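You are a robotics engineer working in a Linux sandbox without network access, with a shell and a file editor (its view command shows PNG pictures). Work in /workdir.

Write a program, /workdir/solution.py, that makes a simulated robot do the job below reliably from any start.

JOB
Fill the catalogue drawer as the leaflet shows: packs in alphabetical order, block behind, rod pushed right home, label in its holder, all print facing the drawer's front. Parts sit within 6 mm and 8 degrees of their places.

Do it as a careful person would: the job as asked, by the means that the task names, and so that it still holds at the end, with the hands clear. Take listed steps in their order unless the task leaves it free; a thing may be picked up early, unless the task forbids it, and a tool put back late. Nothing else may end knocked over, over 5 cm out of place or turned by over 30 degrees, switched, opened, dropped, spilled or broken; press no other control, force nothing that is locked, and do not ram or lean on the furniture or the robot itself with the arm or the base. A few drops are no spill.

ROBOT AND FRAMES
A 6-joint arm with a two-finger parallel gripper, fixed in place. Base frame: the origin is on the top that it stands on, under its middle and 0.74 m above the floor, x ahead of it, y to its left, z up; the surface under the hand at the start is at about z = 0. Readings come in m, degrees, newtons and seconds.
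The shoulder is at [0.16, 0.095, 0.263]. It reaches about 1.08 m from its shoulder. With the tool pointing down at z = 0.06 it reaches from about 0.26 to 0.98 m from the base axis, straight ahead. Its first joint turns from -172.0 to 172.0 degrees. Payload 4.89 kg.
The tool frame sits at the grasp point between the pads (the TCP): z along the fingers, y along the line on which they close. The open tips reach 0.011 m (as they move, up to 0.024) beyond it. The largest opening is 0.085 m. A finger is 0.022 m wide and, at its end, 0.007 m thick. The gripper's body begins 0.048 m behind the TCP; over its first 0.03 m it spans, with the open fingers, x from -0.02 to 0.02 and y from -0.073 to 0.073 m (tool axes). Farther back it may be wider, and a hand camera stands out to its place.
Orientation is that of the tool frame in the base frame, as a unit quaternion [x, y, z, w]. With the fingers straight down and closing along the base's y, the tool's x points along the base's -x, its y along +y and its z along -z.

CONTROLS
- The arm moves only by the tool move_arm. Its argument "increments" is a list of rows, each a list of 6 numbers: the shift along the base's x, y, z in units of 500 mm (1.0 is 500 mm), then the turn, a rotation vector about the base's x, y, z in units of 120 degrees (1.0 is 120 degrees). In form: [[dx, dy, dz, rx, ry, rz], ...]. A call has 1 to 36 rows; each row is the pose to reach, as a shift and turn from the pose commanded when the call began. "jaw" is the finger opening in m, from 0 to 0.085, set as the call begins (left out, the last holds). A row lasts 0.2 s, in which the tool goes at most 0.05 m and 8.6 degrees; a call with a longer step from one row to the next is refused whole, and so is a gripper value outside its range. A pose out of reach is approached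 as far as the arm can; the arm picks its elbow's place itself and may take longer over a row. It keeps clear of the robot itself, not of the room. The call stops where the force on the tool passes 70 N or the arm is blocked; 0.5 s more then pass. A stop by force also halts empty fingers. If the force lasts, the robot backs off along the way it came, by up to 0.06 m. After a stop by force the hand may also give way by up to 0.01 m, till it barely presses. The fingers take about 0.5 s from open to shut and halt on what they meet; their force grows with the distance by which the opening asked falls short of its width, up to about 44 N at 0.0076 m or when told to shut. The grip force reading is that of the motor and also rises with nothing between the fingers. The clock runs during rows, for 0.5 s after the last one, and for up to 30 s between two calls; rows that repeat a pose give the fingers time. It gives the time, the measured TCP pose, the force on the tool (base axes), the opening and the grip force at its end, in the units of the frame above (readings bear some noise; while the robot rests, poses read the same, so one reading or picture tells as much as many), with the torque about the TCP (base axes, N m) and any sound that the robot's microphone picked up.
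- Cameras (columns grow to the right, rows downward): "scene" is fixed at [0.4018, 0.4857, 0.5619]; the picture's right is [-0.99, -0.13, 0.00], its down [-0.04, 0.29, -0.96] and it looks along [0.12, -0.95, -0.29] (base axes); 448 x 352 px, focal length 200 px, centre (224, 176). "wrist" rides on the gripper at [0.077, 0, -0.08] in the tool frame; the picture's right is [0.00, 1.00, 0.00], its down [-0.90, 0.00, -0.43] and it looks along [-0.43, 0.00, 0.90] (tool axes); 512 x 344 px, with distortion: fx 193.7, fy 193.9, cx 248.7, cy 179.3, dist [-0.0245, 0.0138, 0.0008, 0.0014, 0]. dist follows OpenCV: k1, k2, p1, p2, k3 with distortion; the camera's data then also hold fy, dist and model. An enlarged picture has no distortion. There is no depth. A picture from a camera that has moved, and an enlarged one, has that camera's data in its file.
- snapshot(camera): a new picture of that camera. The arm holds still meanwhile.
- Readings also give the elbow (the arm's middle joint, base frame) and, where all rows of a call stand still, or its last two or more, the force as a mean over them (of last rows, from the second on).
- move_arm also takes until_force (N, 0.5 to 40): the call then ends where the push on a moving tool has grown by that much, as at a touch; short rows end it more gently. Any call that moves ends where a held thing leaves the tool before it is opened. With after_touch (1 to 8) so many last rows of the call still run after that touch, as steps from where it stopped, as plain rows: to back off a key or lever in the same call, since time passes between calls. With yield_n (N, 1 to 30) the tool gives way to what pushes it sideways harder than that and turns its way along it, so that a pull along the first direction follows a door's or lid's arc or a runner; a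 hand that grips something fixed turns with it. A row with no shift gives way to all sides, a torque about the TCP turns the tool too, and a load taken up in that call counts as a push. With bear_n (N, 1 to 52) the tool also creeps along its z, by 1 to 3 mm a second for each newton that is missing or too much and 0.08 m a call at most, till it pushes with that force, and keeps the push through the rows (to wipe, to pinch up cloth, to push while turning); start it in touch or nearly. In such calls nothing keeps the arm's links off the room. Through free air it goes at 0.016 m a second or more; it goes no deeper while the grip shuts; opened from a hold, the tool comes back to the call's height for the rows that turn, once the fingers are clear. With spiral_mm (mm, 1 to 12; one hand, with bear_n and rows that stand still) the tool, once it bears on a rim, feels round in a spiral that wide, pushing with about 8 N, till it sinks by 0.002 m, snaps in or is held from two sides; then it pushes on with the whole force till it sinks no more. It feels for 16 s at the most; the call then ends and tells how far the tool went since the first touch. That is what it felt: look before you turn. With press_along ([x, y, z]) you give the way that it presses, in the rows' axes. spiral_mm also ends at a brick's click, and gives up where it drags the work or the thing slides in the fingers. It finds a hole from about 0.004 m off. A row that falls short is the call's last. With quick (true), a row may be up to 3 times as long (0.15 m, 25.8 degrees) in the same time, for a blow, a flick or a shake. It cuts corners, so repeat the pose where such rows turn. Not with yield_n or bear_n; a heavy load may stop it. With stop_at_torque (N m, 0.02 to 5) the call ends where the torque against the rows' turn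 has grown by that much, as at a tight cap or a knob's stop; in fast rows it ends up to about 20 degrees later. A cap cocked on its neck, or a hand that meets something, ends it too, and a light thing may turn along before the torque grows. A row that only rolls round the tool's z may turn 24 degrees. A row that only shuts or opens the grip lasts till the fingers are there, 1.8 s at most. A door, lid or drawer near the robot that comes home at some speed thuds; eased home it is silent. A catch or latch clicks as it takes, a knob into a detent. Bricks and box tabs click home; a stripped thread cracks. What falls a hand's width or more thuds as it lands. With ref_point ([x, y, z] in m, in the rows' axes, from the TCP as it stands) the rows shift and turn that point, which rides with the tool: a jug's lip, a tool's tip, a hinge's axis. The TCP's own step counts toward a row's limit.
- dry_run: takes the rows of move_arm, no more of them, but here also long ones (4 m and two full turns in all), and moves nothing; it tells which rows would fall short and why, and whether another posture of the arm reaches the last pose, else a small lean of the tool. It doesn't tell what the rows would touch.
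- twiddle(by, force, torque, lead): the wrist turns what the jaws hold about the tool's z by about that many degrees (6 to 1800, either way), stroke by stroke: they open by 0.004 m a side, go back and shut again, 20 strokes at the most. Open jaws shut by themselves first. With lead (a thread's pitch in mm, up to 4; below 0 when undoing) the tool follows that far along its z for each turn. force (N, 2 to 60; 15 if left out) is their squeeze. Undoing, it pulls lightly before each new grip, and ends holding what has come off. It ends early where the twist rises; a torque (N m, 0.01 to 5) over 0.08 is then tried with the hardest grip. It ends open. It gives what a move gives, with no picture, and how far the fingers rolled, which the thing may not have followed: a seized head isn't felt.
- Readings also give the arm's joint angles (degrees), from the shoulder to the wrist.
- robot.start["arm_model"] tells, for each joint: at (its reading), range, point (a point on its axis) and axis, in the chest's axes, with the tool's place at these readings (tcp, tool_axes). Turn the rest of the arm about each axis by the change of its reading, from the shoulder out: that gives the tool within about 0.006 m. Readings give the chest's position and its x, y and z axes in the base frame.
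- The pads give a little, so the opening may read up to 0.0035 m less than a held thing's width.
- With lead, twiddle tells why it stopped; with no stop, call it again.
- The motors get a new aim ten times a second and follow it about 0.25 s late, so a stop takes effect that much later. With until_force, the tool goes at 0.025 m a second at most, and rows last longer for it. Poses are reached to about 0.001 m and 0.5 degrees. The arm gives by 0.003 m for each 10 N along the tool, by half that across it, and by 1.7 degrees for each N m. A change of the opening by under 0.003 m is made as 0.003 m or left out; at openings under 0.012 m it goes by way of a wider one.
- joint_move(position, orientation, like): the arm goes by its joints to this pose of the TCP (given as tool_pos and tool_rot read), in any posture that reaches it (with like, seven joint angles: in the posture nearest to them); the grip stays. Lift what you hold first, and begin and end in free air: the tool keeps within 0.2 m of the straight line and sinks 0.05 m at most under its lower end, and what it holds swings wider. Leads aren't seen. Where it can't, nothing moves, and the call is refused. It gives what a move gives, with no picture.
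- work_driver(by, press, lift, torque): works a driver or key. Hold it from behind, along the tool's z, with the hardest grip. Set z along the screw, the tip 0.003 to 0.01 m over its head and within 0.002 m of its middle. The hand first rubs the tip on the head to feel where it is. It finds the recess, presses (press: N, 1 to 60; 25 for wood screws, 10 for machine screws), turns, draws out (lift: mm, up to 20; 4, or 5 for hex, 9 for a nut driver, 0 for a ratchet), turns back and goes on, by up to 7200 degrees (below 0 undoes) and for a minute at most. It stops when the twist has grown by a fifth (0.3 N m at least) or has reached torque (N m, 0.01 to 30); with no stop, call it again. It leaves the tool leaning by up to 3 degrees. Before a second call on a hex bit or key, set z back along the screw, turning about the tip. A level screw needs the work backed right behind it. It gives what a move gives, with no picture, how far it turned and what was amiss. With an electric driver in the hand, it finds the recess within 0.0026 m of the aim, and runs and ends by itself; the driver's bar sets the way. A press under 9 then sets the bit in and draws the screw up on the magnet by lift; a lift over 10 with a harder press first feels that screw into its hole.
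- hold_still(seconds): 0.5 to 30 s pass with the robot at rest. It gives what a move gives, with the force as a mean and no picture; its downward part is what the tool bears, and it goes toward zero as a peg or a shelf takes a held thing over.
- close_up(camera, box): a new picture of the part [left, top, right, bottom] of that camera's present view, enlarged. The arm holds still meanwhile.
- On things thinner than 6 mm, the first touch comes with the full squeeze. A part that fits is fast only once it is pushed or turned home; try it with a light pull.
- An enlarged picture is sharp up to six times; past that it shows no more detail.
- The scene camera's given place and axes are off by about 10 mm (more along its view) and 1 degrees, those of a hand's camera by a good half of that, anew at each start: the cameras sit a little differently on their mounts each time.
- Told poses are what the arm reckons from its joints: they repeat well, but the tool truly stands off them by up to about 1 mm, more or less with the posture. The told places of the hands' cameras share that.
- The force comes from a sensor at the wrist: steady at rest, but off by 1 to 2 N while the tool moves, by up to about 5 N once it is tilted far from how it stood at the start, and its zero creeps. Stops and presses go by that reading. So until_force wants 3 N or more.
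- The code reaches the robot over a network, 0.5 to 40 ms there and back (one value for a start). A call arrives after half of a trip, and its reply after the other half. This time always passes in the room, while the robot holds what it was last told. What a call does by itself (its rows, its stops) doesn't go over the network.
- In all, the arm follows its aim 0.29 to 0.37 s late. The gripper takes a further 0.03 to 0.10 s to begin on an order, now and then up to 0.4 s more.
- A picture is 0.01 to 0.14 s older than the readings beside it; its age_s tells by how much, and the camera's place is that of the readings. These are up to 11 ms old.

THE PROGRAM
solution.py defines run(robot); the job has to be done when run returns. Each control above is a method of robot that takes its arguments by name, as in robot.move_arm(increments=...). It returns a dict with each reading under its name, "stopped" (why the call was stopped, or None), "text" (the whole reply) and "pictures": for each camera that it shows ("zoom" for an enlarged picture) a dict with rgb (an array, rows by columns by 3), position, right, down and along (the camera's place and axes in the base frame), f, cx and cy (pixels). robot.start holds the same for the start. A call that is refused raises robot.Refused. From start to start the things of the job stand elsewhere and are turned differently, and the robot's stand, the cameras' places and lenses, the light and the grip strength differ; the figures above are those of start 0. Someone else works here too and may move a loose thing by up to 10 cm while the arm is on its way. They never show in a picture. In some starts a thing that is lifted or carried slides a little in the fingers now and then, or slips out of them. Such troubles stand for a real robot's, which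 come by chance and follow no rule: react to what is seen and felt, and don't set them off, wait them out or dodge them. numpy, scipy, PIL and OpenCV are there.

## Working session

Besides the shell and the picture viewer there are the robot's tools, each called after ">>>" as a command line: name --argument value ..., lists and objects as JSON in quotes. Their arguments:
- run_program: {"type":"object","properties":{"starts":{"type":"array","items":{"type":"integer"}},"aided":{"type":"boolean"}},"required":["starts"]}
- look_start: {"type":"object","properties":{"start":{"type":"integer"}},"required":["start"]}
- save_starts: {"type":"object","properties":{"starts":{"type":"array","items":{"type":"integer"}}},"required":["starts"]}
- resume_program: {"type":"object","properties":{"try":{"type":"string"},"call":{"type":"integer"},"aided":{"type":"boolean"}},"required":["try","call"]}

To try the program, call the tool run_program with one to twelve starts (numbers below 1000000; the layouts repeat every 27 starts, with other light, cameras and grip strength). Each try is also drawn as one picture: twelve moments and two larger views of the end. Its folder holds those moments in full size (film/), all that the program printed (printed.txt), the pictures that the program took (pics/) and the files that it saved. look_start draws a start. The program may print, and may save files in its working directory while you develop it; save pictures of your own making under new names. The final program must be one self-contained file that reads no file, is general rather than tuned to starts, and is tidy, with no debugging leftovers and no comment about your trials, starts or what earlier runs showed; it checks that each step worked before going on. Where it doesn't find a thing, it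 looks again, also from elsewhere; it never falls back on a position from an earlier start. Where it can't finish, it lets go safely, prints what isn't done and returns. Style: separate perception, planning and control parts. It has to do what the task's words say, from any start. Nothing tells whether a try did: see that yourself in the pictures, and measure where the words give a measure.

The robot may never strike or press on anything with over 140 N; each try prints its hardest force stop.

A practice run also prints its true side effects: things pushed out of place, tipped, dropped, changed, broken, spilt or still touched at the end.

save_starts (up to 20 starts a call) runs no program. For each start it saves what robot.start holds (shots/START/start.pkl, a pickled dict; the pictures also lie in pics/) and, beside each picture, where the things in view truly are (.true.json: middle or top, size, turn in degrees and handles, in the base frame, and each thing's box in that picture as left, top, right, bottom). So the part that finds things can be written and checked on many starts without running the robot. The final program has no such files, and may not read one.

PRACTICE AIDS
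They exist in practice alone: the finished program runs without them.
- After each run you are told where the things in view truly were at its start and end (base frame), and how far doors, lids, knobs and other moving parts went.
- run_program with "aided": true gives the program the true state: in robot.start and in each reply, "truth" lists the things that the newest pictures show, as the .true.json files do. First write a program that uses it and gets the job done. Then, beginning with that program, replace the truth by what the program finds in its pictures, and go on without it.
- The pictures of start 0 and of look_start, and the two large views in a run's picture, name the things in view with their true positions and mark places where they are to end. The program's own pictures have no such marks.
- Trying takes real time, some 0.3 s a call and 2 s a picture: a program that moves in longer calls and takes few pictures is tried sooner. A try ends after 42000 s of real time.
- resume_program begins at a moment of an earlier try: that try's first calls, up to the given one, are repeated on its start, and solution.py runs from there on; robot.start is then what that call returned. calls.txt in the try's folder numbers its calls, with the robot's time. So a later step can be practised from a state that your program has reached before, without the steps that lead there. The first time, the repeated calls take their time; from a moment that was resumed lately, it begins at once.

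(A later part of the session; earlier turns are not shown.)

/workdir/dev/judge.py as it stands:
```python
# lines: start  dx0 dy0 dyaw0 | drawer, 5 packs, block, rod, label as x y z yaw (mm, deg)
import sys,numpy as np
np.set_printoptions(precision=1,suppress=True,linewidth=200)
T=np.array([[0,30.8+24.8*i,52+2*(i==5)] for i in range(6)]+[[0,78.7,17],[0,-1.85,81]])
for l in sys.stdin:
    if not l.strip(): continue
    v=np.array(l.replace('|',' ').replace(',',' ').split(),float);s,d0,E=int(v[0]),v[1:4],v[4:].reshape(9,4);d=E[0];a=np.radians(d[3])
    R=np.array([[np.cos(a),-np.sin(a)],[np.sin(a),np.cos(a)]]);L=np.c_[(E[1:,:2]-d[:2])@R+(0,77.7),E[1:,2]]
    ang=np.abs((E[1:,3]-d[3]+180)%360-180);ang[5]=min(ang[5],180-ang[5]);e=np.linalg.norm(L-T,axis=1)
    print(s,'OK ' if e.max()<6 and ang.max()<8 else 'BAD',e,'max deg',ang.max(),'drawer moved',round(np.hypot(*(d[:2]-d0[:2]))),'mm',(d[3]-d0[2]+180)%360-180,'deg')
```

>>> run_program --starts '[507,508,509,510,511,512,513]'

```text
start 507: the program ran to its end; ended at 706 s after 401 calls; force stops 0; side effects: none; picture: runs/109_start507/film.png
truly, at the start (base frame, m): oak catalogue drawer middle [0.559, -0.244, 0.048], turned -32.0 degrees; red card pack middle [0.232, -0.483, 0.046], turned -168.0 degrees; yellow card pack middle [0.863, -0.209, 0.046], turned -154.0 degrees; green card pack middle [0.789, -0.383, 0.046], turned 176.0 degrees; blue card pack middle [0.737, -0.131, 0.046], turned -58.0 degrees; purple card pack middle [0.929, -0.386, 0.046], turned 154.0 degrees; follower block middle [0.801, -0.297, 0.048], turned 178.0 degrees; brass card rod middle [0.236, -0.271, 0.005], turned -115.0 degrees; drawer label middle [0.157, -0.4, 0.022], turned -177.0 degrees;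 catalogue leaflet middle [0.586, -0.585, 0.133], turned -172.0 degrees; slotted label stand middle [0.157, -0.4, 0.007], turned -177.0 degrees; rod rest middle [0.25, -0.18, 0.012], turned 180.0 degrees
truly, at the end (base frame, m): oak catalogue drawer middle [0.561, -0.241, 0.048], turned -32.0 degrees; red card pack middle [0.536, -0.28, 0.052], turned -32.0 degrees; yellow card pack middle [0.549, -0.26, 0.052], turned -32.0 degrees; green card pack middle [0.561, -0.239, 0.052], turned -32.0 degrees; blue card pack middle [0.573, -0.219, 0.052], turned -32.0 degrees; purple card pack middle [0.59, -0.196, 0.052], turned -32.0 degrees; follower block middle [0.601, -0.174, 0.054], turned -32.0 degrees; brass card rod middle [0.561, -0.24, 0.017], turned -32.0 degrees; drawer label middle [0.519, -0.309, 0.081], turned -31.0 degrees; catalogue leaflet middle [0.586, -0.585, 0.133], turned -172.0 degrees; rod rest middle [0.25, -0.18, 0.012], turned 180.0 degrees; slotted label stand middle [0.157, -0.399, 0.007], turned -177.0 degrees
The drawer is filled.

start 508: the program ran to its end; ended at 797 s after 470 calls; force stops 0; side effects: none; picture: runs/109_start508/film.png
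truly, at the start (base frame, m): oak catalogue drawer middle [0.533, -0.251, 0.048], turned -101.0 degrees; red card pack middle [0.282, -0.506, 0.046], turned 106.0 degrees; yellow card pack middle [0.906, -0.178, 0.046], turned -140.0 degrees; green card pack middle [0.81, -0.372, 0.046], turned 166.0 degrees; blue card pack middle [0.738, -0.135, 0.046], turned -1.0 degrees; purple card pack middle [0.98, -0.369, 0.046], turned 19.0 degrees; follower block middle [0.689, -0.436, 0.048], turned 1.0 degrees; brass card rod middle [0.306, -0.312, 0.02], turned -78.0 degrees; drawer label middle [0.112, -0.301, 0.022], turned 176.0 degrees
truly, at the end (base frame, m): oak catalogue drawer middle [0.535, -0.252, 0.048], turned -101.0 degrees; red card pack middle [0.491, -0.243, 0.052], turned -101.0 degrees; yellow card pack middle [0.515, -0.248, 0.052], turned -101.0 degrees; green card pack middle [0.538, -0.252, 0.052], turned -101.0 degrees; blue card pack middle [0.562, -0.256, 0.052], turned -101.0 degrees; purple card pack middle [0.589, -0.263, 0.052], turned -101.0 degrees; follower block middle [0.613, -0.265, 0.054], turned -101.0 degrees; brass card rod middle [0.536, -0.251, 0.016], turned -101.0 degrees; drawer label middle [0.458, -0.237, 0.081], turned -101.0 degrees; rod rest middle [0.305, -0.311, 0.012], turned -167.0 degrees; slotted label stand middle [0.112, -0.301, 0.007], turned 176.0 degrees; catalogue leaflet middle [0.542, -0.602, 0.133], turned -179.0 degrees
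The drawer is filled.

start 509: the program ran to its end; ended at 797 s after 491 calls; force stops 0; side effects: none; picture: runs/109_start509/film.png
truly, at the start (base frame, m): oak catalogue drawer middle [0.271, 0.243, 0.048], turned -8.0 degrees; red card pack middle [0.459, -0.042, 0.046], turned -167.0 degrees; yellow card pack middle [0.154, 0.657, 0.046], turned -81.0 degrees; green card pack middle [0.431, 0.454, 0.046], turned -86.0 degrees; blue card pack middle [0.232, 0.491, 0.046], turned -89.0 degrees; purple card pack middle [0.318, 0.645, 0.046], turned -79.0 degrees; follower block middle [0.358, 0.444, 0.048], turned -61.0 degrees; brass card rod middle [0.261, -0.025, 0.02], turned -9.0 degrees; drawer label middle [0.268, -0.191, 0.022], turned -92.0 degrees
truly, at the end (base frame, m): oak catalogue drawer middle [0.297, 0.18, 0.048], turned -1.0 degrees; red card pack middle [0.298, 0.134, 0.052], turned -1.0 degrees; yellow card pack middle [0.298, 0.158, 0.052], turned -1.0 degrees; green card pack middle [0.298, 0.182, 0.052], turned -1.0 degrees; blue card pack middle [0.299, 0.207, 0.052], turned -1.0 degrees; purple card pack middle [0.299, 0.233, 0.052], turned -1.0 degrees; follower block middle [0.298, 0.257, 0.054], turned 179.0 degrees; brass card rod middle [0.297, 0.181, 0.017], turned -1.0 degrees; drawer label middle [0.296, 0.101, 0.081], turned -1.0 degrees; rod rest middle [0.261, -0.026, 0.012], turned -99.0 degrees; slotted label stand middle [0.268, -0.191, 0.007], turned -92.0 degrees; catalogue leaflet middle [0.579, 0.315, 0.133], turned -93.0 degrees
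The drawer is filled.

start 510: the program ran to its end; ended at 1517 s after 841 calls; force stops 0; side effects: none; picture: runs/109_start510/film.png
truly, at the start (base frame, m): oak catalogue drawer middle [0.223, 0.496, 0.048], turned 118.0 degrees; red card pack middle [0.292, 0.285, 0.046], turned -64.0 degrees; yellow card pack middle [0.125, 0.869, 0.046], turned -57.0 degrees; green card pack middle [0.395, 0.622, 0.046], turned -77.0 degrees; blue card pack middle [0.178, 0.739, 0.046], turned 151.0 degrees; purple card pack middle [0.256, 0.939, 0.046], turned -110.0 degrees; follower block middle [0.287, 0.731, 0.048], turned -71.0 degrees; brass card rod middle [0.041, 0.21, 0.02], turned 35.0 degrees; drawer label middle [0.417, 0.13, 0.022], turned -61.0 degrees; catalogue leaflet middle [0.558, 0.487, 0.133], turned -95.0 degrees; rod rest middle [0.041, 0.21, 0.012], turned -55.0 degrees
truly, at the end (base frame, m): oak catalogue drawer middle [0.215, 0.493, 0.048], turned 131.0 degrees; red card pack middle [0.249, 0.523, 0.052], turned 131.0 degrees; yellow card pack middle [0.232, 0.506, 0.052], turned 131.0 degrees; green card pack middle [0.213, 0.491, 0.052], turned 131.0 degrees; blue card pack middle [0.196, 0.475, 0.052], turned 131.0 degrees; purple card pack middle [0.175, 0.457, 0.052], turned 131.0 degrees; follower block middle [0.157, 0.441, 0.054], turned -49.0 degrees; brass card rod middle [0.215, 0.492, 0.017], turned 131.0 degrees; drawer label middle [0.276, 0.545, 0.081], turned 131.0 degrees; catalogue leaflet middle [0.558, 0.487, 0.133], turned -95.0 degrees
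The drawer is filled.

start 511: the program ran to its end; ended at 668 s after 385 calls; force stops 0; side effects: none; picture: runs/109_start511/film.png
truly, at the start (base frame, m): oak catalogue drawer middle [0.319, 0.449, 0.048], turned -123.0 degrees; red card pack middle [0.289, 0.169, 0.046], turned -115.0 degrees; yellow card pack middle [0.099, 0.885, 0.046], turned -106.0 degrees; green card pack middle [0.43, 0.741, 0.046], turned -108.0 degrees; blue card pack middle [0.147, 0.712, 0.046], turned -57.0 degrees; purple card pack middle [0.244, 0.867, 0.046], turned 106.0 degrees; follower block middle [0.328, 0.636, 0.048], turned -175.0 degrees; brass card rod middle [0.106, 0.282, 0.02], turned -23.0 degrees; drawer label middle [0.453, 0.141, 0.022], turned -110.0 degrees; catalogue leaflet middle [0.58, 0.407, 0.133], turned -93.0 degrees
truly, at the end (base frame, m): oak catalogue drawer middle [0.324, 0.445, 0.048], turned -122.0 degrees; red card pack middle [0.286, 0.469, 0.052], turned -122.0 degrees; yellow card pack middle [0.306, 0.456, 0.052], turned -122.0 degrees; green card pack middle [0.326, 0.443, 0.052], turned -122.0 degrees; blue card pack middle [0.348, 0.43, 0.052], turned -122.0 degrees; purple card pack middle [0.369, 0.419, 0.052], turned -122.0 degrees; follower block middle [0.389, 0.406, 0.054], turned 58.0 degrees; brass card rod middle [0.325, 0.445, 0.017], turned -122.0 degrees; drawer label middle [0.256, 0.487, 0.081], turned -122.0 degrees; rod rest middle [0.106, 0.281, 0.012], turned -113.0 degrees; catalogue leaflet middle [0.58, 0.407, 0.133], turned -93.0 degrees
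The drawer is filled.

start 512: the program ran to its end; ended at 782 s after 452 calls; force stops 0; side effects: none; picture: runs/109_start512/film.png
truly, at the start (base frame, m): oak catalogue drawer middle [0.528, -0.287, 0.048], turned 83.0 degrees; red card pack middle [0.27, -0.359, 0.046], turned 149.0 degrees; yellow card pack middle [0.946, -0.189, 0.046], turned 174.0 degrees; green card pack middle [0.747, -0.414, 0.046], turned -152.0 degrees; blue card pack middle [0.749, -0.097, 0.046], turned -141.0 degrees; purple card pack middle [0.957, -0.334, 0.046], turned -172.0 degrees; follower block middle [0.783, -0.313, 0.048], turned 173.0 degrees; brass card rod middle [0.306, -0.149, 0.02], turned -88.0 degrees; drawer label middle [0.115, -0.339, 0.022], turned 179.0 degrees; slotted label stand middle [0.115, -0.339, 0.007], turned 179.0 degrees; catalogue leaflet middle [0.591, -0.61, 0.133], turned -177.0 degrees; rod rest middle [0.306, -0.149, 0.012], turned -178.0 degrees
truly, at the end (base frame, m): oak catalogue drawer middle [0.525, -0.286, 0.048], turned 83.0 degrees; red card pack middle [0.57, -0.291, 0.052], turned 83.0 degrees; yellow card pack middle [0.546, -0.29, 0.052], turned 83.0 degrees; green card pack middle [0.522, -0.286, 0.052], turned 83.0 degrees; blue card pack middle [0.498, -0.284, 0.052], turned 83.0 degrees; purple card pack middle [0.475, -0.279, 0.052], turned 83.0 degrees; follower block middle [0.45, -0.278, 0.054], turned -97.0 degrees; brass card rod middle [0.524, -0.286, 0.017], turned 83.0 degrees; drawer label middle [0.603, -0.295, 0.081], turned 83.0 degrees; catalogue leaflet middle [0.591, -0.61, 0.133], turned -177.0 degrees; rod rest middle [0.306, -0.148, 0.012], turned -178.0 degrees
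The drawer is filled.

start 513: the program ran to its end; ended at 740 s after 509 calls; force stops 0; side effects: none; picture: runs/109_start513/film.png
truly, at the start (base frame, m): oak catalogue drawer middle [0.544, -0.336, 0.048], turned -92.0 degrees; red card pack middle [0.288, -0.414, 0.046], turned -53.0 degrees; yellow card pack middle [0.765, -0.104, 0.046], turned 139.0 degrees; green card pack middle [0.744, -0.415, 0.046], turned -21.0 degrees; blue card pack middle [0.766, -0.223, 0.046], turned 147.0 degrees; purple card pack middle [0.955, -0.332, 0.046], turned -156.0 degrees; follower block middle [0.779, -0.309, 0.048], turned 177.0 degrees; brass card rod middle [0.254, -0.103, 0.02], turned -85.0 degrees; drawer label middle [0.151, -0.313, 0.022], turned -149.0 degrees; rod rest middle [0.254, -0.103, 0.012], turned -175.0 degrees
truly, at the end (base frame, m): oak catalogue drawer middle [0.515, -0.342, 0.048], turned -102.0 degrees; red card pack middle [0.47, -0.334, 0.052], turned -102.0 degrees; yellow card pack middle [0.494, -0.339, 0.052], turned -102.0 degrees; green card pack middle [0.518, -0.343, 0.052], turned -102.0 degrees; blue card pack middle [0.541, -0.349, 0.052], turned -102.0 degrees; purple card pack middle [0.565, -0.354, 0.052], turned -102.0 degrees; follower block middle [0.589, -0.358, 0.054], turned -102.0 degrees; drawer label middle [0.151, -0.313, 0.022], turned -149.0 degrees; catalogue leaflet middle [0.567, -0.581, 0.133], turned 176.0 degrees; slotted label stand middle [0.151, -0.313, 0.007], turned -149.0 degrees; rod rest middle [0.254, -0.102, 0.012], turned -175.0 degrees
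Gave up because the packs are not to be seen in the drawer. Not done: closing up the packs, fitting the label, putting the drawer back, the last check.
```

```bash
cd /workdir && cat > /tmp/j109.txt <<'E'
507 559 -244 -32 | 561 -241 48 -32, 536 -280 52 -32, 549 -260 52 -32, 561 -239 52 -32, 573 -219 52 -32, 590 -196 52 -32, 601 -174 54 -32, 561 -240 17 -32, 519 -309 81 -31
508 533 -251 -101 | 535 -252 48 -101, 491 -243 52 -101, 515 -248 52 -101, 538 -252 52 -101, 562 -256 52 -101, 589 -263 52 -101, 613 -265 54 -101, 536 -251 16 -101, 458 -237 81 -101
509 271 243 -8 | 297 180 48 -1, 298 134 52 -1, 298 158 52 -1, 298 182 52 -1, 299 207 52 -1, 299 233 52 -1, 298 257 54 179, 297 181 17 -1, 296 101 81 -1
510 223 496 118 | 215 493 48 131, 249 523 52 131, 232 506 52 131, 213 491 52 131, 196 475 52 131, 175 457 52 131, 157 441 54 -49, 215 492 17 131, 276 545 81 131
511 319 449 -123 | 324 445 48 -122, 286 469 52 -122, 306 456 52 -122, 326 443 52 -122, 348 430 52 -122, 369 419 52 -122, 389 406 54 58, 325 445 17 -122, 256 487 81 -122
512 528 -287 83 | 525 -286 48 83, 570 -291 52 83, 546 -290 52 83, 522 -286 52 83, 498 -284 52 83, 475 -279 52 83, 450 -278 54 -97, 524 -286 17 83, 603 -295 81 83
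E
python dev/judge.py < /tmp/j109.txt; wc -l src/*; grep -n "not to be seen in the drawer" src/*.py; cat src/f_*.py | head -0; ls src
```

```text
507 OK  [0.8 0.4 1.5 2.9 1.4 1.8 0.6 0.6] max deg 1.0 drawer moved 4 mm 0.0 deg
508 OK  [2.  1.7 0.6 1.2 2.8 2.9 1.6 1.1] max deg 0.0 drawer moved 2 mm 0.0 deg
509 OK  [2.  1.4 1.2 1.6 1.3 0.4 0.  0.7] max deg 0.0 drawer moved 68 mm 7.0 deg
510 OK  [1.6 1.5 0.2 1.8 1.8 1.4 0.8 1. ] max deg 0.0 drawer moved 9 mm 13.0 deg
511 OK  [2.  1.  0.6 0.8 1.8 1.9 0.6 0.6] max deg 0.0 drawer moved 6 mm 1.0 deg
512 OK  [1.7 1.6 0.5 1.4 2.  2.1 0.1 1.2] max deg 0.0 drawer moved 3 mm 0.0 deg
   122 src/a_head.py
   371 src/b_shapes.py
   508 src/c_vision.py
   595 src/d_plan.py
   436 src/e_control.py
   527 src/f_job.py
  2559 total
src/f_job.py:382:                raise Setback("the packs are not to be seen in the drawer", drawer)
a_head.py
b_shapes.py
c_vision.py
d_plan.py
e_control.py
f_job.py
```

View /workdir/runs/109_start513/film.png

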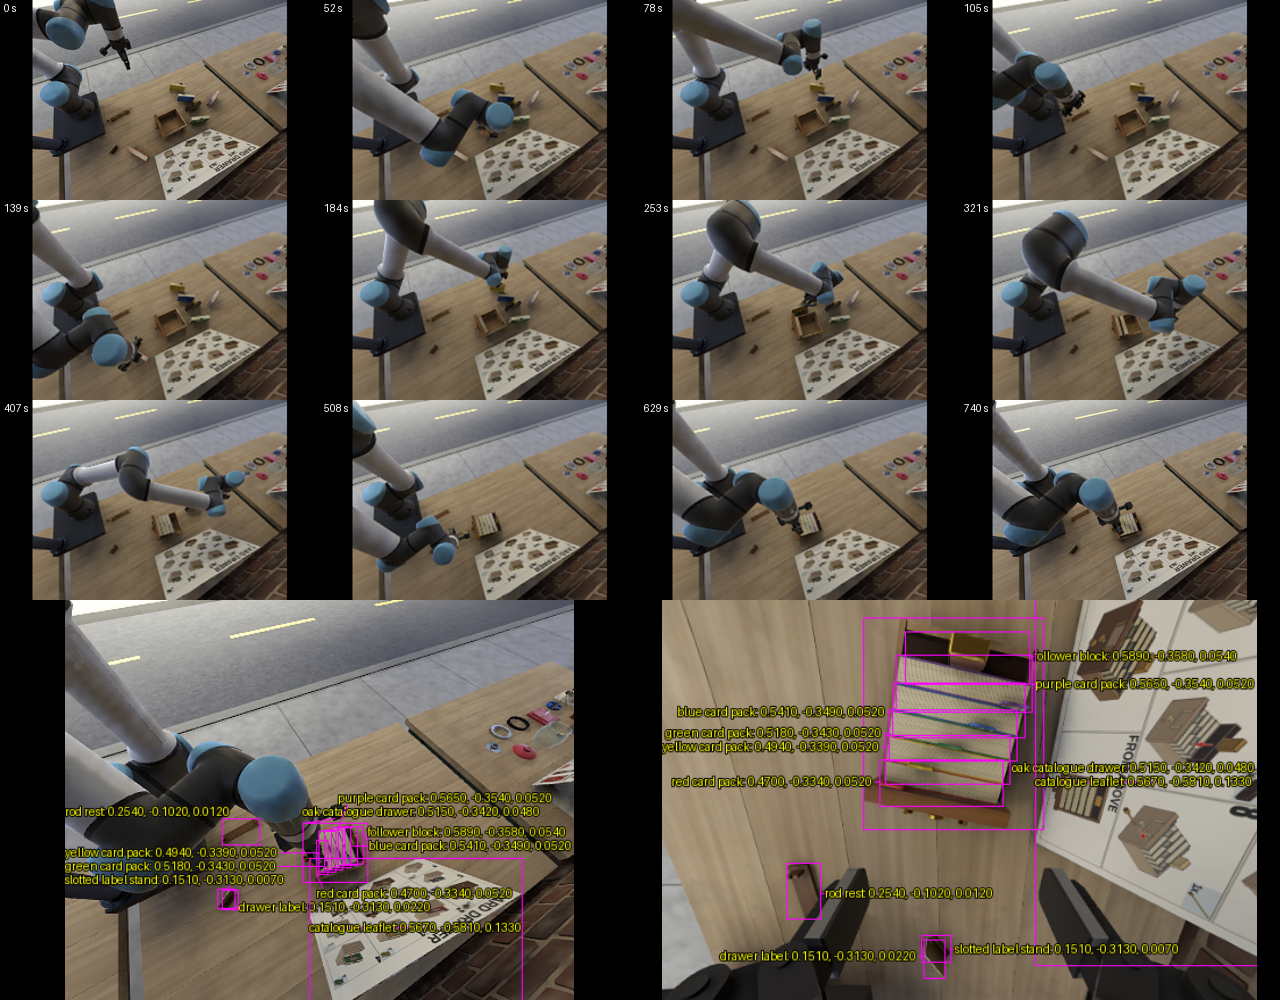

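View /workdir/runs/109_start509/film.png

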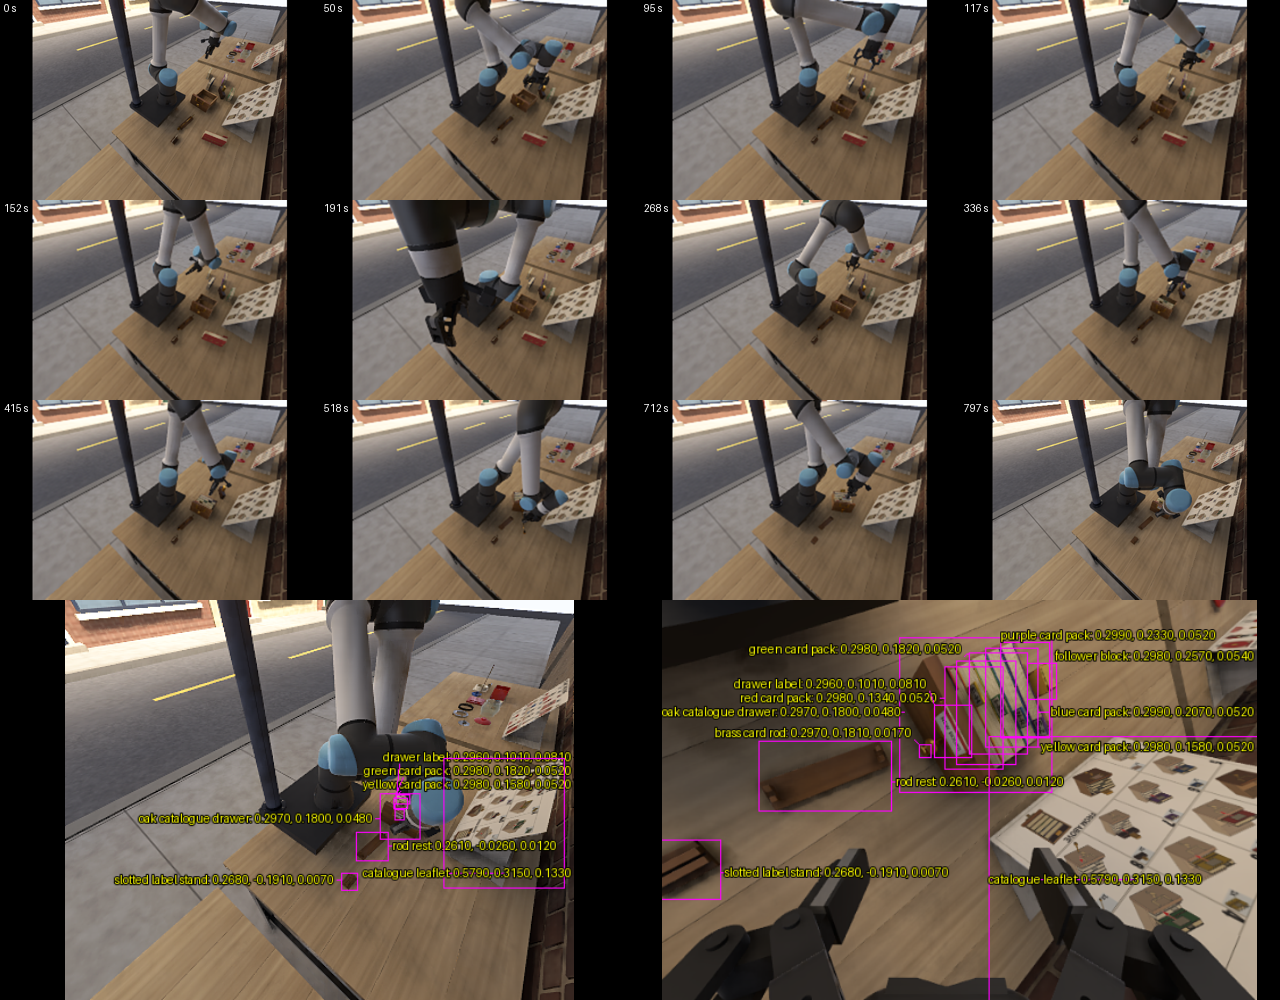

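```bash
cd /workdir && sed -n 1,130p src/f_job.py
```

```text
# ============================================================================
# The job
# ============================================================================

# How far from its place in the drawer a part is looked for, as a twist.
IN_SLOT, IN_HOLDER = (0.004, 0.018, 0, 0, 0, 0.06), (0.008, 0, 0.014, 0, 0.6, 0)


class Hands:
    """Picks things up, carries them and puts them down."""

    def __init__(self, world, planner, arm, scout):
        self.world, self.planner, self.arm, self.scout = world, planner, arm, scout
        self.removals_left = 16

    def grasp(self, thing, grip, way):
        """Comes down this way and shuts the fingers on the thing."""
        arm, tool = self.arm, thing.pose @ grip.approach
        arm.move(way[:1], jaw=grip.opening)
        if arm.feel([*way, tool]) and not (grip.thin and apart(arm.pose, tool)[0] < 3 * MM):
            raise Setback(f"the fingers met something on the way to the {thing.name}", thing)
        if grip.thin:
            arm.set_jaw(grip.width + 8 * MM)
            if arm.feel([shift(z=-6 * MM) @ arm.aim], 3, 0.004):
                grazing = frame(arm.aim[:3, :3], apply(arm.pose, (0, 0, tip_reach(arm.gap) - tip_reach(grip.width))))
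                arm.settle(shift(z=0.3 * MM) @ grazing, np.zeros(3), MM * tool[:3, 1])
            arm.set_jaw(grip.width - 2 * MM)
        arm.set_jaw(0)
        log('gripped', thing.name, arm.gap, arm.force, tw(inverse(tool) @ arm.pose))  #DEV
        if not max(0.45 * grip.width, grip.width - 4 * MM) < arm.gap < grip.width + 4 * MM:
            arm.set_jaw(grip.opening)
            raise Setback(f"the fingers missed the {thing.name}", thing)

    def take(self, thing, grips, serves):
        """Picks the thing up, just clear of the table. Returns False if none of the grips that serve can be taken."""
        arm, planner = self.arm, self.planner
        for _ in range(4):
            grip = planner.choose_grip(arm.aim, thing, thing.pose, grips, serves)
            if grip is None:
                return False
            planned = thing.pose
            arm.spread()
            with planner.trying(planned @ grip.approach):
                arm.go(planner.pick(thing, planned, grip)[0][-1])
                self.scout.confirm(thing)
            if thing.shape.is_sheet and apart(planned, thing.pose)[0] < 5 * MM:
                thing.pose = planned  # a sheet is measured poorly from its edge
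            tool, ways = thing.pose @ grip.approach, planner.pick(thing, thing.pose, grip)
            if ways and apart(planned, thing.pose)[1] < 20 and arm.can_run([*ways[0][::-1], tool, *ways[1]]):
                with planner.trying(tool):
                    self.grasp(thing, grip, ways[0][::-1])
                arm.held, arm.grip = thing, grip
                arm.as_taken = arm.in_hand = grip.in_hand(arm.pose, thing.pose)
                arm.move(ways[1][:1], 0.08)
                return True
            planner.failed_grasps.append(planned @ grip.approach)
        raise Setback(f"the {thing.name} cannot be reached", thing)

    def let_go(self, opening):
        self.arm.held = None
        self.arm.set_jaw(opening)

    def set_down(self, spot):
        arm, thing = self.arm, self.arm.held
        empty, loaded = self.planner.pick(thing, spot, arm.grip)
        if self.planner.can_skim(arm.room(), arm.aim, loaded[0]):
            del loaded[1:]
        else:
            arm.go(loaded[-1])
            if thing is not self.world.label:
                self.scout.check_hand()
        way = [*loaded[::-1], spot @ inverse(arm.in_hand)]
        if not arm.can_run(way):
            self.planner.failed_grasps.append(spot @ arm.grip.approach)
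            raise Setback(f"the {thing.name} cannot be set down there")
        arm.feel(way)
        self.let_go(arm.grip.opening)
        thing.pose = spot
        short = max(arm.aim[2, 3] - (spot @ arm.grip.approach)[2, 3], 0)
        arm.move([shift(z=short) @ pose for pose in empty], 0.08)

    def put_aside(self):
        """Sets what is held down on the nearest free spot."""
        arm, thing = self.arm, self.arm.held
        stances = [shift(z=drop) @ stance for stance in sum(stages(self.world, thing), ())
                   for drop in (0, 0.006, 0.012, 0.018)]
        for margin in (0.08, 0.04):
            for spot in self.planner.spots(thing, list(filter(arm.grip.suits, stances))[:1], margin):
                if self.planner.pick(thing, spot, arm.grip):
                    self.set_down(spot)
                    thing.lose()
                    return
        raise Setback(f"there is no room for the {thing.name}")

    def drag(self, thing, offset):
        """Draws a thing that no grip can reach by this shift, with the shut fingertips on its top."""
        arm, way = self.arm, self.planner.drag(thing, offset)
        if way is None:
            raise Setback(f"the {thing.name} cannot be reached", thing)
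        arm.go(way[0])
        arm.set_jaw(0)
        arm.feel(way[1:], 4, 0.012)
        log('DRAG', offset * 1000, arm.force)  #DEV
        arm.stroke(offset)

    def take_out(self, pack, fallen):
        """Takes a pack out of the drawer, to make room for the fingers at a part that has fallen in behind it.

        A pack that offers no grip is first leaned back against that part.
        """
        world = self.world
        world.filed = [part for part in world.filed if part is not pack]
        self.removals_left -= 1
        if any(self.take(pack, [grip for grip in grips if grip.suits(pack.pose)], bool)
               for grips in (pack_grips(), tab_grips(pack))):
            self.put_aside()
        else:
            back = world.drawer.pose[:3, 1]
            gap = apply(inverse(pack.pose) @ fallen.pose, fallen.shape.points)[:, 1].min() - PACK_THICKNESS / 2
            if gap > 0.012:
                self.drag(fallen, (0.004 - gap) * back)
                fallen.pose = frame(position=(0.01 - gap) * back) @ fallen.pose
            self.drag(pack, 0.034 * back)
            pack.pose = pack.pose @ leaning_back(25)
        self.scout.locate(pack)

    def fetch(self, thing, grips, course):
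        """Gets the thing into the hand so that it can follow its course, if need be by way of other spots."""
```

```bash
cd /workdir && sed -n 130,527p src/f_job.py
```

```text
        """Gets the thing into the hand so that it can follow its course, if need be by way of other spots."""
        world, serves = self.world, functools.cache(lambda grip: self.planner.delivers(thing, grip, course))
        for _ in range(5):
            if thing is world.label:
                self.scout.check_print()
            if self.take(thing, [grip for grip in grips if grip.suits(thing.pose)], serves):
                return
            detour = self.planner.detour(thing, list(filter(serves, plainest(grips, 12))))
            inside = list(filter(world.is_in_drawer, world.row))
            if detour:
                if self.take(thing, detour[0], bool):
                    self.set_down(detour[1])
            elif thing in inside[1:] and self.removals_left:
                self.take_out(inside[inside.index(thing) - 1], thing)
            else:
                self.drag(thing, self.planner.helpful_shift(thing))
            if thing in inside:
                self.scout.locate(world.drawer)
            self.scout.locate(thing)
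        raise Setback(f"the {thing.name} cannot be picked up where it lies", thing)

    def take_hold(self, thing, grips):
        """Grips a part that sits in the drawer, without lifting it. Returns the grip."""
        arm, planner = self.arm, self.planner
        options = [(grip, thing.pose @ grip.approach) for grip in grips]
        costs = [grip.cost + planner.travel(arm.aim, tool) + planner.failures(tool) // 2 * 10 for grip, tool in options]
        for grip, tool in (options[index] for index in np.argsort(costs)):
            way = planner.room(grip.opening, ignore=[thing]).way_out(tool, -MM)
            if way:
                with planner.trying(tool):
                    arm.go(way[-1])
                    self.grasp(thing, grip, way[::-1])
                return grip
        raise Setback(f"the {thing.name} cannot be reached", self.world.drawer)

    def push(self, thing, courses, force):
        """Pushes a part in the drawer to its stop with the shut fingers."""
        arm, poses = self.arm, self.planner.push(thing, courses)
        if poses is None:
            raise Setback(f"the {thing.name} cannot be reached", self.world.drawer)
        arm.go(poses[0])
        arm.set_jaw(0)
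        if arm.feel(poses[:-1]):
            raise Setback(f"the fingers met something on the way to the {thing.name}", self.world.drawer)
        arm.feel(poses[-1:], force, 0.008)
        log('pushed', arm.force @ self.world.drawer.pose[:3, :3], tw(inverse(poses[-1]) @ arm.pose))  #DEV
        arm.move(poses[-2::-1], 0.08)

    def feed(self, length, unloaded):
        """Moves the held rod on into the drawer, giving way to what presses it sideways."""
        arm, axes = self.arm, self.world.drawer.pose[:3, :3]
        start, offset = arm.aim, np.zeros(3)
        for offset[1] in np.linspace(0, length, 2 + int(length / 0.014))[1:]:
            stuck = arm.feel([frame(position=axes @ offset) @ start], 7, 0.012)
            load = (arm.force - unloaded) @ axes
            log('feed', load, offset * 1000)  #DEV
            offset += 0.3 * MM * (load - load.clip(-0.8, 0.8))
            if stuck:
                break

    def slide_drawer(self, spot):
        arm, drawer = self.arm, self.world.drawer
        plan = self.planner.slide(spot)
        if plan is None:
            raise Setback("there is no free way to slide the drawer", drawer)
        grip, poses = plan
        arm.spread()
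        arm.go(shift(z=0.09) @ drawer.pose @ grip.approach)
        self.scout.confirm(drawer)
        self.grasp(drawer, grip, [shift(z=0.03) @ drawer.pose @ grip.approach])
        stopped = arm.follow([[pose @ grip.hold for pose in poses[1:]]], 0.025)
        self.world.put(drawer, upright(arm.pose @ inverse(grip.hold)))
        self.let_go(grip.opening)
        arm.move([shift(z=0.09) @ arm.aim], 0.08)
        self.scout.confirm(drawer)
        if stopped:
            raise Setback(stopped, drawer)


class Job:
    """The leaflet's steps. Each checks its result and can be begun again after a setback."""

    def __init__(self, robot):
        self.robot, self.world = robot, World()
        self.planner = Planner(self.world, Kinematics(robot.start))
        self.arm = Arm(robot, self.planner)
        self.scout = Scout(robot, self.world, self.planner, self.arm)
        self.hands = Hands(self.world, self.planner, self.arm, self.scout)
        self.drawer_home = None

    def start_over(self, reason):
        """Puts the held thing aside, to be found and taken anew."""
        thing = self.arm.held
        self.hands.put_aside()
        raise Setback(reason, self.world.drawer, thing)

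    def make_room(self, is_handy):
        """Slides the drawer to where the arm can work on it."""
        if not is_handy():
            if self.arm.held:
                self.start_over("there is no room at the drawer")
            if self.drawer_home is None:
                self.drawer_home = self.world.drawer.pose
            self.hands.slide_drawer(self.planner.handy_spot(is_handy))

    def aimed(self, course):
        """The tool poses at which the held thing follows this course."""
        return [self.world.drawer.pose @ step @ inverse(self.arm.in_hand) for step in course]

    def check_hand(self):
        if not self.scout.check_hand():
            self.start_over(f"the {self.arm.held.name} sat badly in the fingers")

    def has_to_wait(self, thing):
        """Whether a pack that goes in before this thing has been taken out again."""
        return thing in self.world.row[len(self.world.filed) + 1:]

    def bring(self, thing, grips, course):
        """Holds the thing at the start of its course, and sees that the drawer is there."""
        if not self.arm.held:
            self.make_room(lambda: self.planner.can_deliver(thing, grips, course))
            self.hands.fetch(thing, grips, course)
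        elif self.arm.held is not thing or not self.planner.delivers(thing, self.arm.grip, course, 4 * MM):
            self.start_over(f"the {self.arm.held.name} cannot be put in as it is held")
        if self.has_to_wait(thing):
            self.start_over(f"the packs before the {thing.name} have to go back first")
        self.arm.go(self.aimed(course)[0])
        self.scout.confirm(self.world.drawer)

    def is_in_slot(self, thing, rank):
        """Near enough for the next part to nudge it home. The block may face either way."""
        distance, angle = apart(thing.pose, self.world.drawer.pose @ slot(rank))
        return distance < (11 if rank else 19) * MM and (angle < 6 or thing is self.world.block and angle > 174)

    def lower(self, poses):
        """Takes the held part down into the drawer, then along its floor. From a wall, it feels for the opening."""
        arm, axes, bottom = self.arm, self.world.drawer.pose[:3, :2], poses[-3]
        for number, offset in enumerate(trials((0, -2.5, 2.5, -5, 5), (0, -1.8), 0.7)):
            aside = frame(position=axes @ offset)
            above = [shift(z=arm.aim[2, 3] + 3 * MM - bottom[2, 3]) @ aside @ bottom] if number else poses[:-3]
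            if number:
                arm.move([shift(z=3 * MM) @ arm.aim], 0.02)
            landed = arm.feel([*above, aside @ bottom])
            height = arm.pose[2, 3] - bottom[2, 3]
            log('lowered', offset * 1000, landed, round(height * 1000, 1))  #DEV
            if height < 0.012:
                arm.feel([shift(z=landed * (height + 3 * MM)) @ aside @ pose for pose in poses[-2:]])
                return
        arm.move([shift(z=poses[0][2, 3] - arm.aim[2, 3]) @ arm.aim], 0.05)
        raise Setback(f"the {arm.held.name} met something on its way in", self.world.drawer)

    def stand_in_drawer(self, rank):
        """Files the pack of this rank, or after the packs the block."""
        arm, world = self.arm, self.world
        thing = world.row[rank]
        grips, course = (block_grips(), block_course()) if thing is world.block else (pack_grips(), pack_course(rank))
        if self.has_to_wait(thing) and not arm.held and not world.is_in_drawer(thing):
            return
        if self.has_to_wait(thing) or arm.held or not self.is_in_slot(thing, rank):
            self.bring(thing, grips, course)
            self.check_hand()
            self.lower(self.aimed(course))
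            self.hands.let_go(arm.grip.width + 4 * MM)
            thing.pose = world.drawer.pose @ slot(rank)
            arm.move([arm.aim @ shift(z=-0.035)], 0.03)
        self.scout.view_drawer(apply(slot(rank), thing.shape.middle))
        if self.scout.measure(thing, slot(rank), IN_SLOT) is None or not self.is_in_slot(thing, rank):
            raise Setback(f"the {thing.name} does not stand in its place", thing)
        world.filed.append(thing)

    def start_rod(self):
        """Puts the rod's point through the hole in the front."""
        arm, rod, drawer = self.arm, self.world.rod, self.world.drawer
        course = rod_course()
        self.make_room(self.planner.can_thread)
        self.bring(rod, rod_grips(), course)
        arm.move(self.aimed(course)[1:2])
        if arm.feel(self.aimed(course)[2:3]):
            raise Setback("the rod met something before the drawer")
        self.check_hand()
        before, axes = self.aimed(course)[3], drawer.pose[:3, :3]
        for across, up in trials((0, -3, 3), (0, -3, 3, -6, 6), 2.5):
            aside = shift(y=across) @ about(shift(z=0.018), turn("y", np.degrees(up / ROD_HALF)))
            arm.settle(before @ aside, apply(arm.in_hand, (ROD_HALF, 0, 0)), -4 * MM * axes[:, 1])
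            outside, unloaded = arm.aim, arm.force
            log('settled', tw(inverse(drawer.pose @ course[3]) @ rod.pose))  #DEV
            if self.rod_enters(unloaded):
                self.hands.feed(ROD_STARTED - self.world.rod_depth, unloaded)
                self.hands.let_go(0.014)
                self.world.filed.append(rod)
                arm.move([frame(position=-0.01 * axes[:, 1]) @ arm.aim @ shift(z=-0.03)], 0.03)
                return
            arm.move([outside], 0.02)
        arm.move(self.aimed(course)[2:3], 0.05)
        self.start_over("the rod does not find the hole")

    def rod_enters(self, unloaded):
        """Pushes the rod at the front. It is in the hole if it goes on lightly, or holds against a light pull."""
        arm, world, forward = self.arm, self.world, self.world.drawer.pose[:3, 1]
        for inside in [frame(position=0.012 * forward) @ arm.aim] * 2:
            arm.feel([inside], 3, 0.006)
            log('touch', world.rod_depth * 1000, (arm.force - unloaded) @ world.drawer.pose[:3, :3])  #DEV
            if world.rod_depth > 3.5 * MM or (arm.force - unloaded) @ forward > 1:
                break
        else:
            return False
        self.hands.feed(0.016 - world.rod_depth, unloaded)
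        push = (unloaded - arm.force) @ forward
        arm.move([frame(position=-0.004 * forward) @ arm.aim], 0.01)
        log('pull', (arm.force - unloaded) @ world.drawer.pose[:3, :3])  #DEV
        return push < 2.5 or (arm.force - unloaded) @ forward > 1.2

    def see_rod(self):
        """How far the rod is seen to be in. While most of it is out, it hangs a little."""
        depth = self.world.rod_depth
        self.scout.view_drawer((0, (depth - ROD_HOME) / 2, HOLE_HEIGHT), (0.45 * (depth > 0.13), -0.15, 1))
        hole = shift(x=ROD_HALF - depth + INNER_FRONT / 2)
        place = rod_at(depth, DROOP * (depth < 0.12))
        if self.scout.measure(self.world.rod, place, [0.025, 0.001, 0, 0, 0, 0.05], hole) is None:
            raise Setback("the rod is not to be seen in its hole", self.world.drawer)
        return self.world.rod_depth

    def thread_rod(self):
        """Holds the rod level by its knob and feeds it through the packs into the block."""
        arm, rod, drawer = self.arm, self.world.rod, self.world.drawer
        depth = self.see_rod()
        if depth > ROD_THREADED - 8 * MM:
            return
        grip = self.hands.take_hold(rod, [grip for grip in knob_grips() if self.planner.delivers(rod, grip, knob_course()[1:])])
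        unloaded = arm.force
        arm.move([drawer.pose @ rod_at(depth) @ grip.hold], 0.01)
        self.hands.feed(ROD_THREADED + 2 * MM - depth, unloaded)
        rod.pose = arm.pose @ inverse(grip.hold)
        self.hands.let_go(grip.width + 8 * MM)
        arm.move([frame(position=-0.015 * drawer.pose[:3, 1]) @ arm.aim], 0.03)
        if self.see_rod() < ROD_THREADED - 8 * MM:
            raise Setback("the rod is stuck on its way through the packs")

    def push_rod(self):
        world = self.world
        self.hands.push(world.rod, push_courses(), 8)
        world.rod.pose = world.drawer.pose @ rod_at(ROD_HOME)
        if self.see_rod() < ROD_HOME - 1.5 * MM:
            raise Setback("the rod is not right home")

    def close_up_packs(self):
        """The rod takes the packs along; moving the block forward brings them back to their places."""
        arm, world, drawer = self.arm, self.world, self.world.drawer
        for slack in np.array([1.5, 2.5, 3.5, 4.5]) * MM:
            self.scout.view_drawer(drawer.shape.middle)
            first, last = (self.scout.measure(world.packs[rank], slot(rank), IN_SLOT) for rank in (0, 4))
            if first is None or last is None:
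                raise Setback("the packs are not to be seen in the drawer", drawer)
            if first[1, 3] < slack + MM:
                return
            world.block.pose = drawer.pose @ slot(4) @ shift(y=last[1, 3] + PACK_THICKNESS)
            grip = self.hands.take_hold(world.block, follower_grips())
            arm.feel([frame(position=-(first[1, 3] + slack) * drawer.pose[:3, 1]) @ arm.aim], 9, 0.004)
            log('closed', arm.force @ drawer.pose[:3, :3], arm.gap)  #DEV
            self.hands.let_go(grip.opening)
            self.scout.view_drawer(drawer.shape.middle)
            self.push_rod()
        raise Setback("the packs stand too far back")

    def insert_label(self):
        arm, label = self.arm, self.world.label
        course, grips = label_course(), label_grips() if abs(label.pose[2, 1]) < 0.25 else lying_label_grips()
        for back in np.array([0, 0, 1, -1]) * MM:
            self.bring(label, grips, course)
            if self.label_enters([shift(y=back) @ step for step in course]):
                self.hands.let_go(arm.grip.width + 8 * MM)
                self.world.filed.append(label)
                arm.move([shift(z=0.02) @ arm.aim], 0.03)
                return
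            arm.move([shift(z=0.025) @ arm.aim], 0.02)
        self.start_over("the label does not go into its holder")

    def label_enters(self, course):
        """Takes the held label along its course by touch. Returns whether it went into the holder."""
        arm, label, axes = self.arm, self.world.label, self.world.drawer.pose[:3, :3]
        arm.move(self.aimed(course)[:1], 0.05)
        if arm.feel(self.aimed(course)[1:2], 3.5, 0.006):
            arm.in_hand = inverse(arm.pose) @ shift(z=FRONT_HEIGHT - label.pose[2, 3]) @ label.pose
        log('stood', (label.pose[2, 3] - FRONT_HEIGHT) * 1000)  #DEV
        over, dipped, at_back, past_side, level, inside = self.aimed(course)[2:]
        arm.move([shift(z=0.008) @ arm.aim, over], 0.03)
        unloaded = arm.force
        if arm.feel([dipped], 4, 0.012):
            return False
        arm.move([at_back], 0.005)
        arm.creep(past_side, unloaded)
        aside = frame(position=axes[:, 0] * ((arm.pose - past_side)[:3, 3] @ axes[:, 0] + LABEL_OVERRUN - 0.3 * MM))
        log('side', aside[:3, 3] @ axes * 1000, (arm.force - unloaded) @ axes)  #DEV
        arm.move([blend(arm.pose, aside @ level, 0.45)], 0.01)
        arm.feel([aside @ level, aside @ inside], 3, 0.004)
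        for reach in np.array([1.5, 2.2, 0]) * MM:
            log('inserted', tw(inverse(self.world.drawer.pose @ course[-1]) @ label.pose), arm.force @ axes)  #DEV
            if apart(arm.pose, aside @ inside)[0] < 0.011:
                arm.feel([aside @ inside], 5, 0.006)
                return apart(arm.pose, aside @ inside)[0] < 0.007 and arm.is_checked(-3 * MM * axes[:, 1], unloaded)
            if reach:
                arm.rub(axes[:, :2], (MM, reach))
        return False

    def fit_label(self):
        """Puts the label in its holder, and presses it down if it has not slid down by itself."""
        world, label = self.world, self.world.label
        if label not in world.filed:
            self.insert_label()
        for _ in range(3):
            self.scout.view_drawer(apply(LABEL_PLACE, label.shape.middle), (0, -0.6, 1))
            raised = shift(z=0.011) @ LABEL_PLACE
            offset = self.scout.measure(label, raised, IN_HOLDER, frame(position=label.shape.middle))
            if offset is None or apart(offset, np.eye(4))[1] > 10:
                world.filed.remove(label)
                raise Setback("the label does not sit in its holder", label if offset is None else world.drawer)
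            if (raised @ offset)[2, 3] < HOLDER_SEAT + 2.5 * MM:
                return
            self.hands.push(label, press_courses(), 8)
        world.filed.remove(label)
        raise Setback("the label does not go down in its holder")

    def restore_drawer(self):
        """Slides the drawer back to where it stood."""
        drawer = self.world.drawer
        if self.drawer_home is not None:
            middle = frame(position=drawer.shape.middle)
            distance, angle = apart(drawer.pose @ middle, self.drawer_home @ middle)
            if distance > 0.03 or angle > 20:
                self.hands.slide_drawer(self.drawer_home)

    def inspect(self):
        """Looks the filled drawer over, and sets right what has shifted."""
        self.close_up_packs()
        if self.see_rod() < ROD_HOME - 1.5 * MM:
            self.push_rod()
        self.fit_label()

    def withdraw(self):
        """Puts down what is still held and takes the hand clear."""
        if self.arm.held:
            self.hands.put_aside()
        self.arm.rise()

    def persist(self, step, *needed):
        """Carries a step out; after a setback, finds what is in doubt and tries again."""
        in_doubt = []
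        for attempts_left in range(15, -1, -1):
            try:
                while in_doubt := in_doubt or [thing for thing in needed if thing.pose is None]:
                    if in_doubt[0] not in self.world.filed and in_doubt[0] is not self.arm.held:
                        self.scout.locate(in_doubt[0])
                    del in_doubt[0]
                return step()
            except Setback as setback:
                in_doubt += [thing for thing in setback.in_doubt or needed if thing not in in_doubt]
                if not attempts_left:
                    raise
            except (ArithmeticError, LookupError, TypeError, ValueError, cv2.error) as error:
                import traceback; log('Error', traceback.format_exc())  #DEV
                in_doubt = [thing for thing in (*needed, self.world.drawer) if thing.pose is not None]
                if not attempts_left:
                    raise Setback(f"what was seen made no sense ({error})") from error

    def steps(self):
        """What is to be done, in order: its name, how, and the things that it needs."""
        world = self.world
        return [("finding the things", self.scout.survey),
                ("calibrating the camera", self.scout.calibrate),
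                ("looking at the parts", self.scout.take_stock),
                *[(f"filing the {thing.name}", functools.partial(self.stand_in_drawer, rank), thing)
                  for rank, thing in enumerate(world.row)],
                ("starting the rod", self.start_rod, world.rod),
                ("threading the rod", self.thread_rod),
                ("pushing the rod home", self.push_rod),
                ("closing up the packs", self.close_up_packs),
                ("fitting the label", self.fit_label, world.label),
                ("putting the drawer back", self.restore_drawer),
                ("the last check", self.inspect, world.label)]

    def run(self):
        steps = left = self.steps()
        try:
            while left:
                self.persist(*left[0][1:])
                unfiled = self.world.row[len(self.world.filed):]
                left = [step for step in steps if step in left[1:] or step[-1] in unfiled]
            print("The drawer is filled.")
        except Setback as setback:
            print(f"Gave up because {setback}. Not done: {', '.join(step[0] for step in left)}.")
        try:
            self.persist(self.withdraw)
        except Setback as setback:
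            print(f"The hand could not be cleared because {setback}.")


def run(robot):
    Job(robot).run()
```

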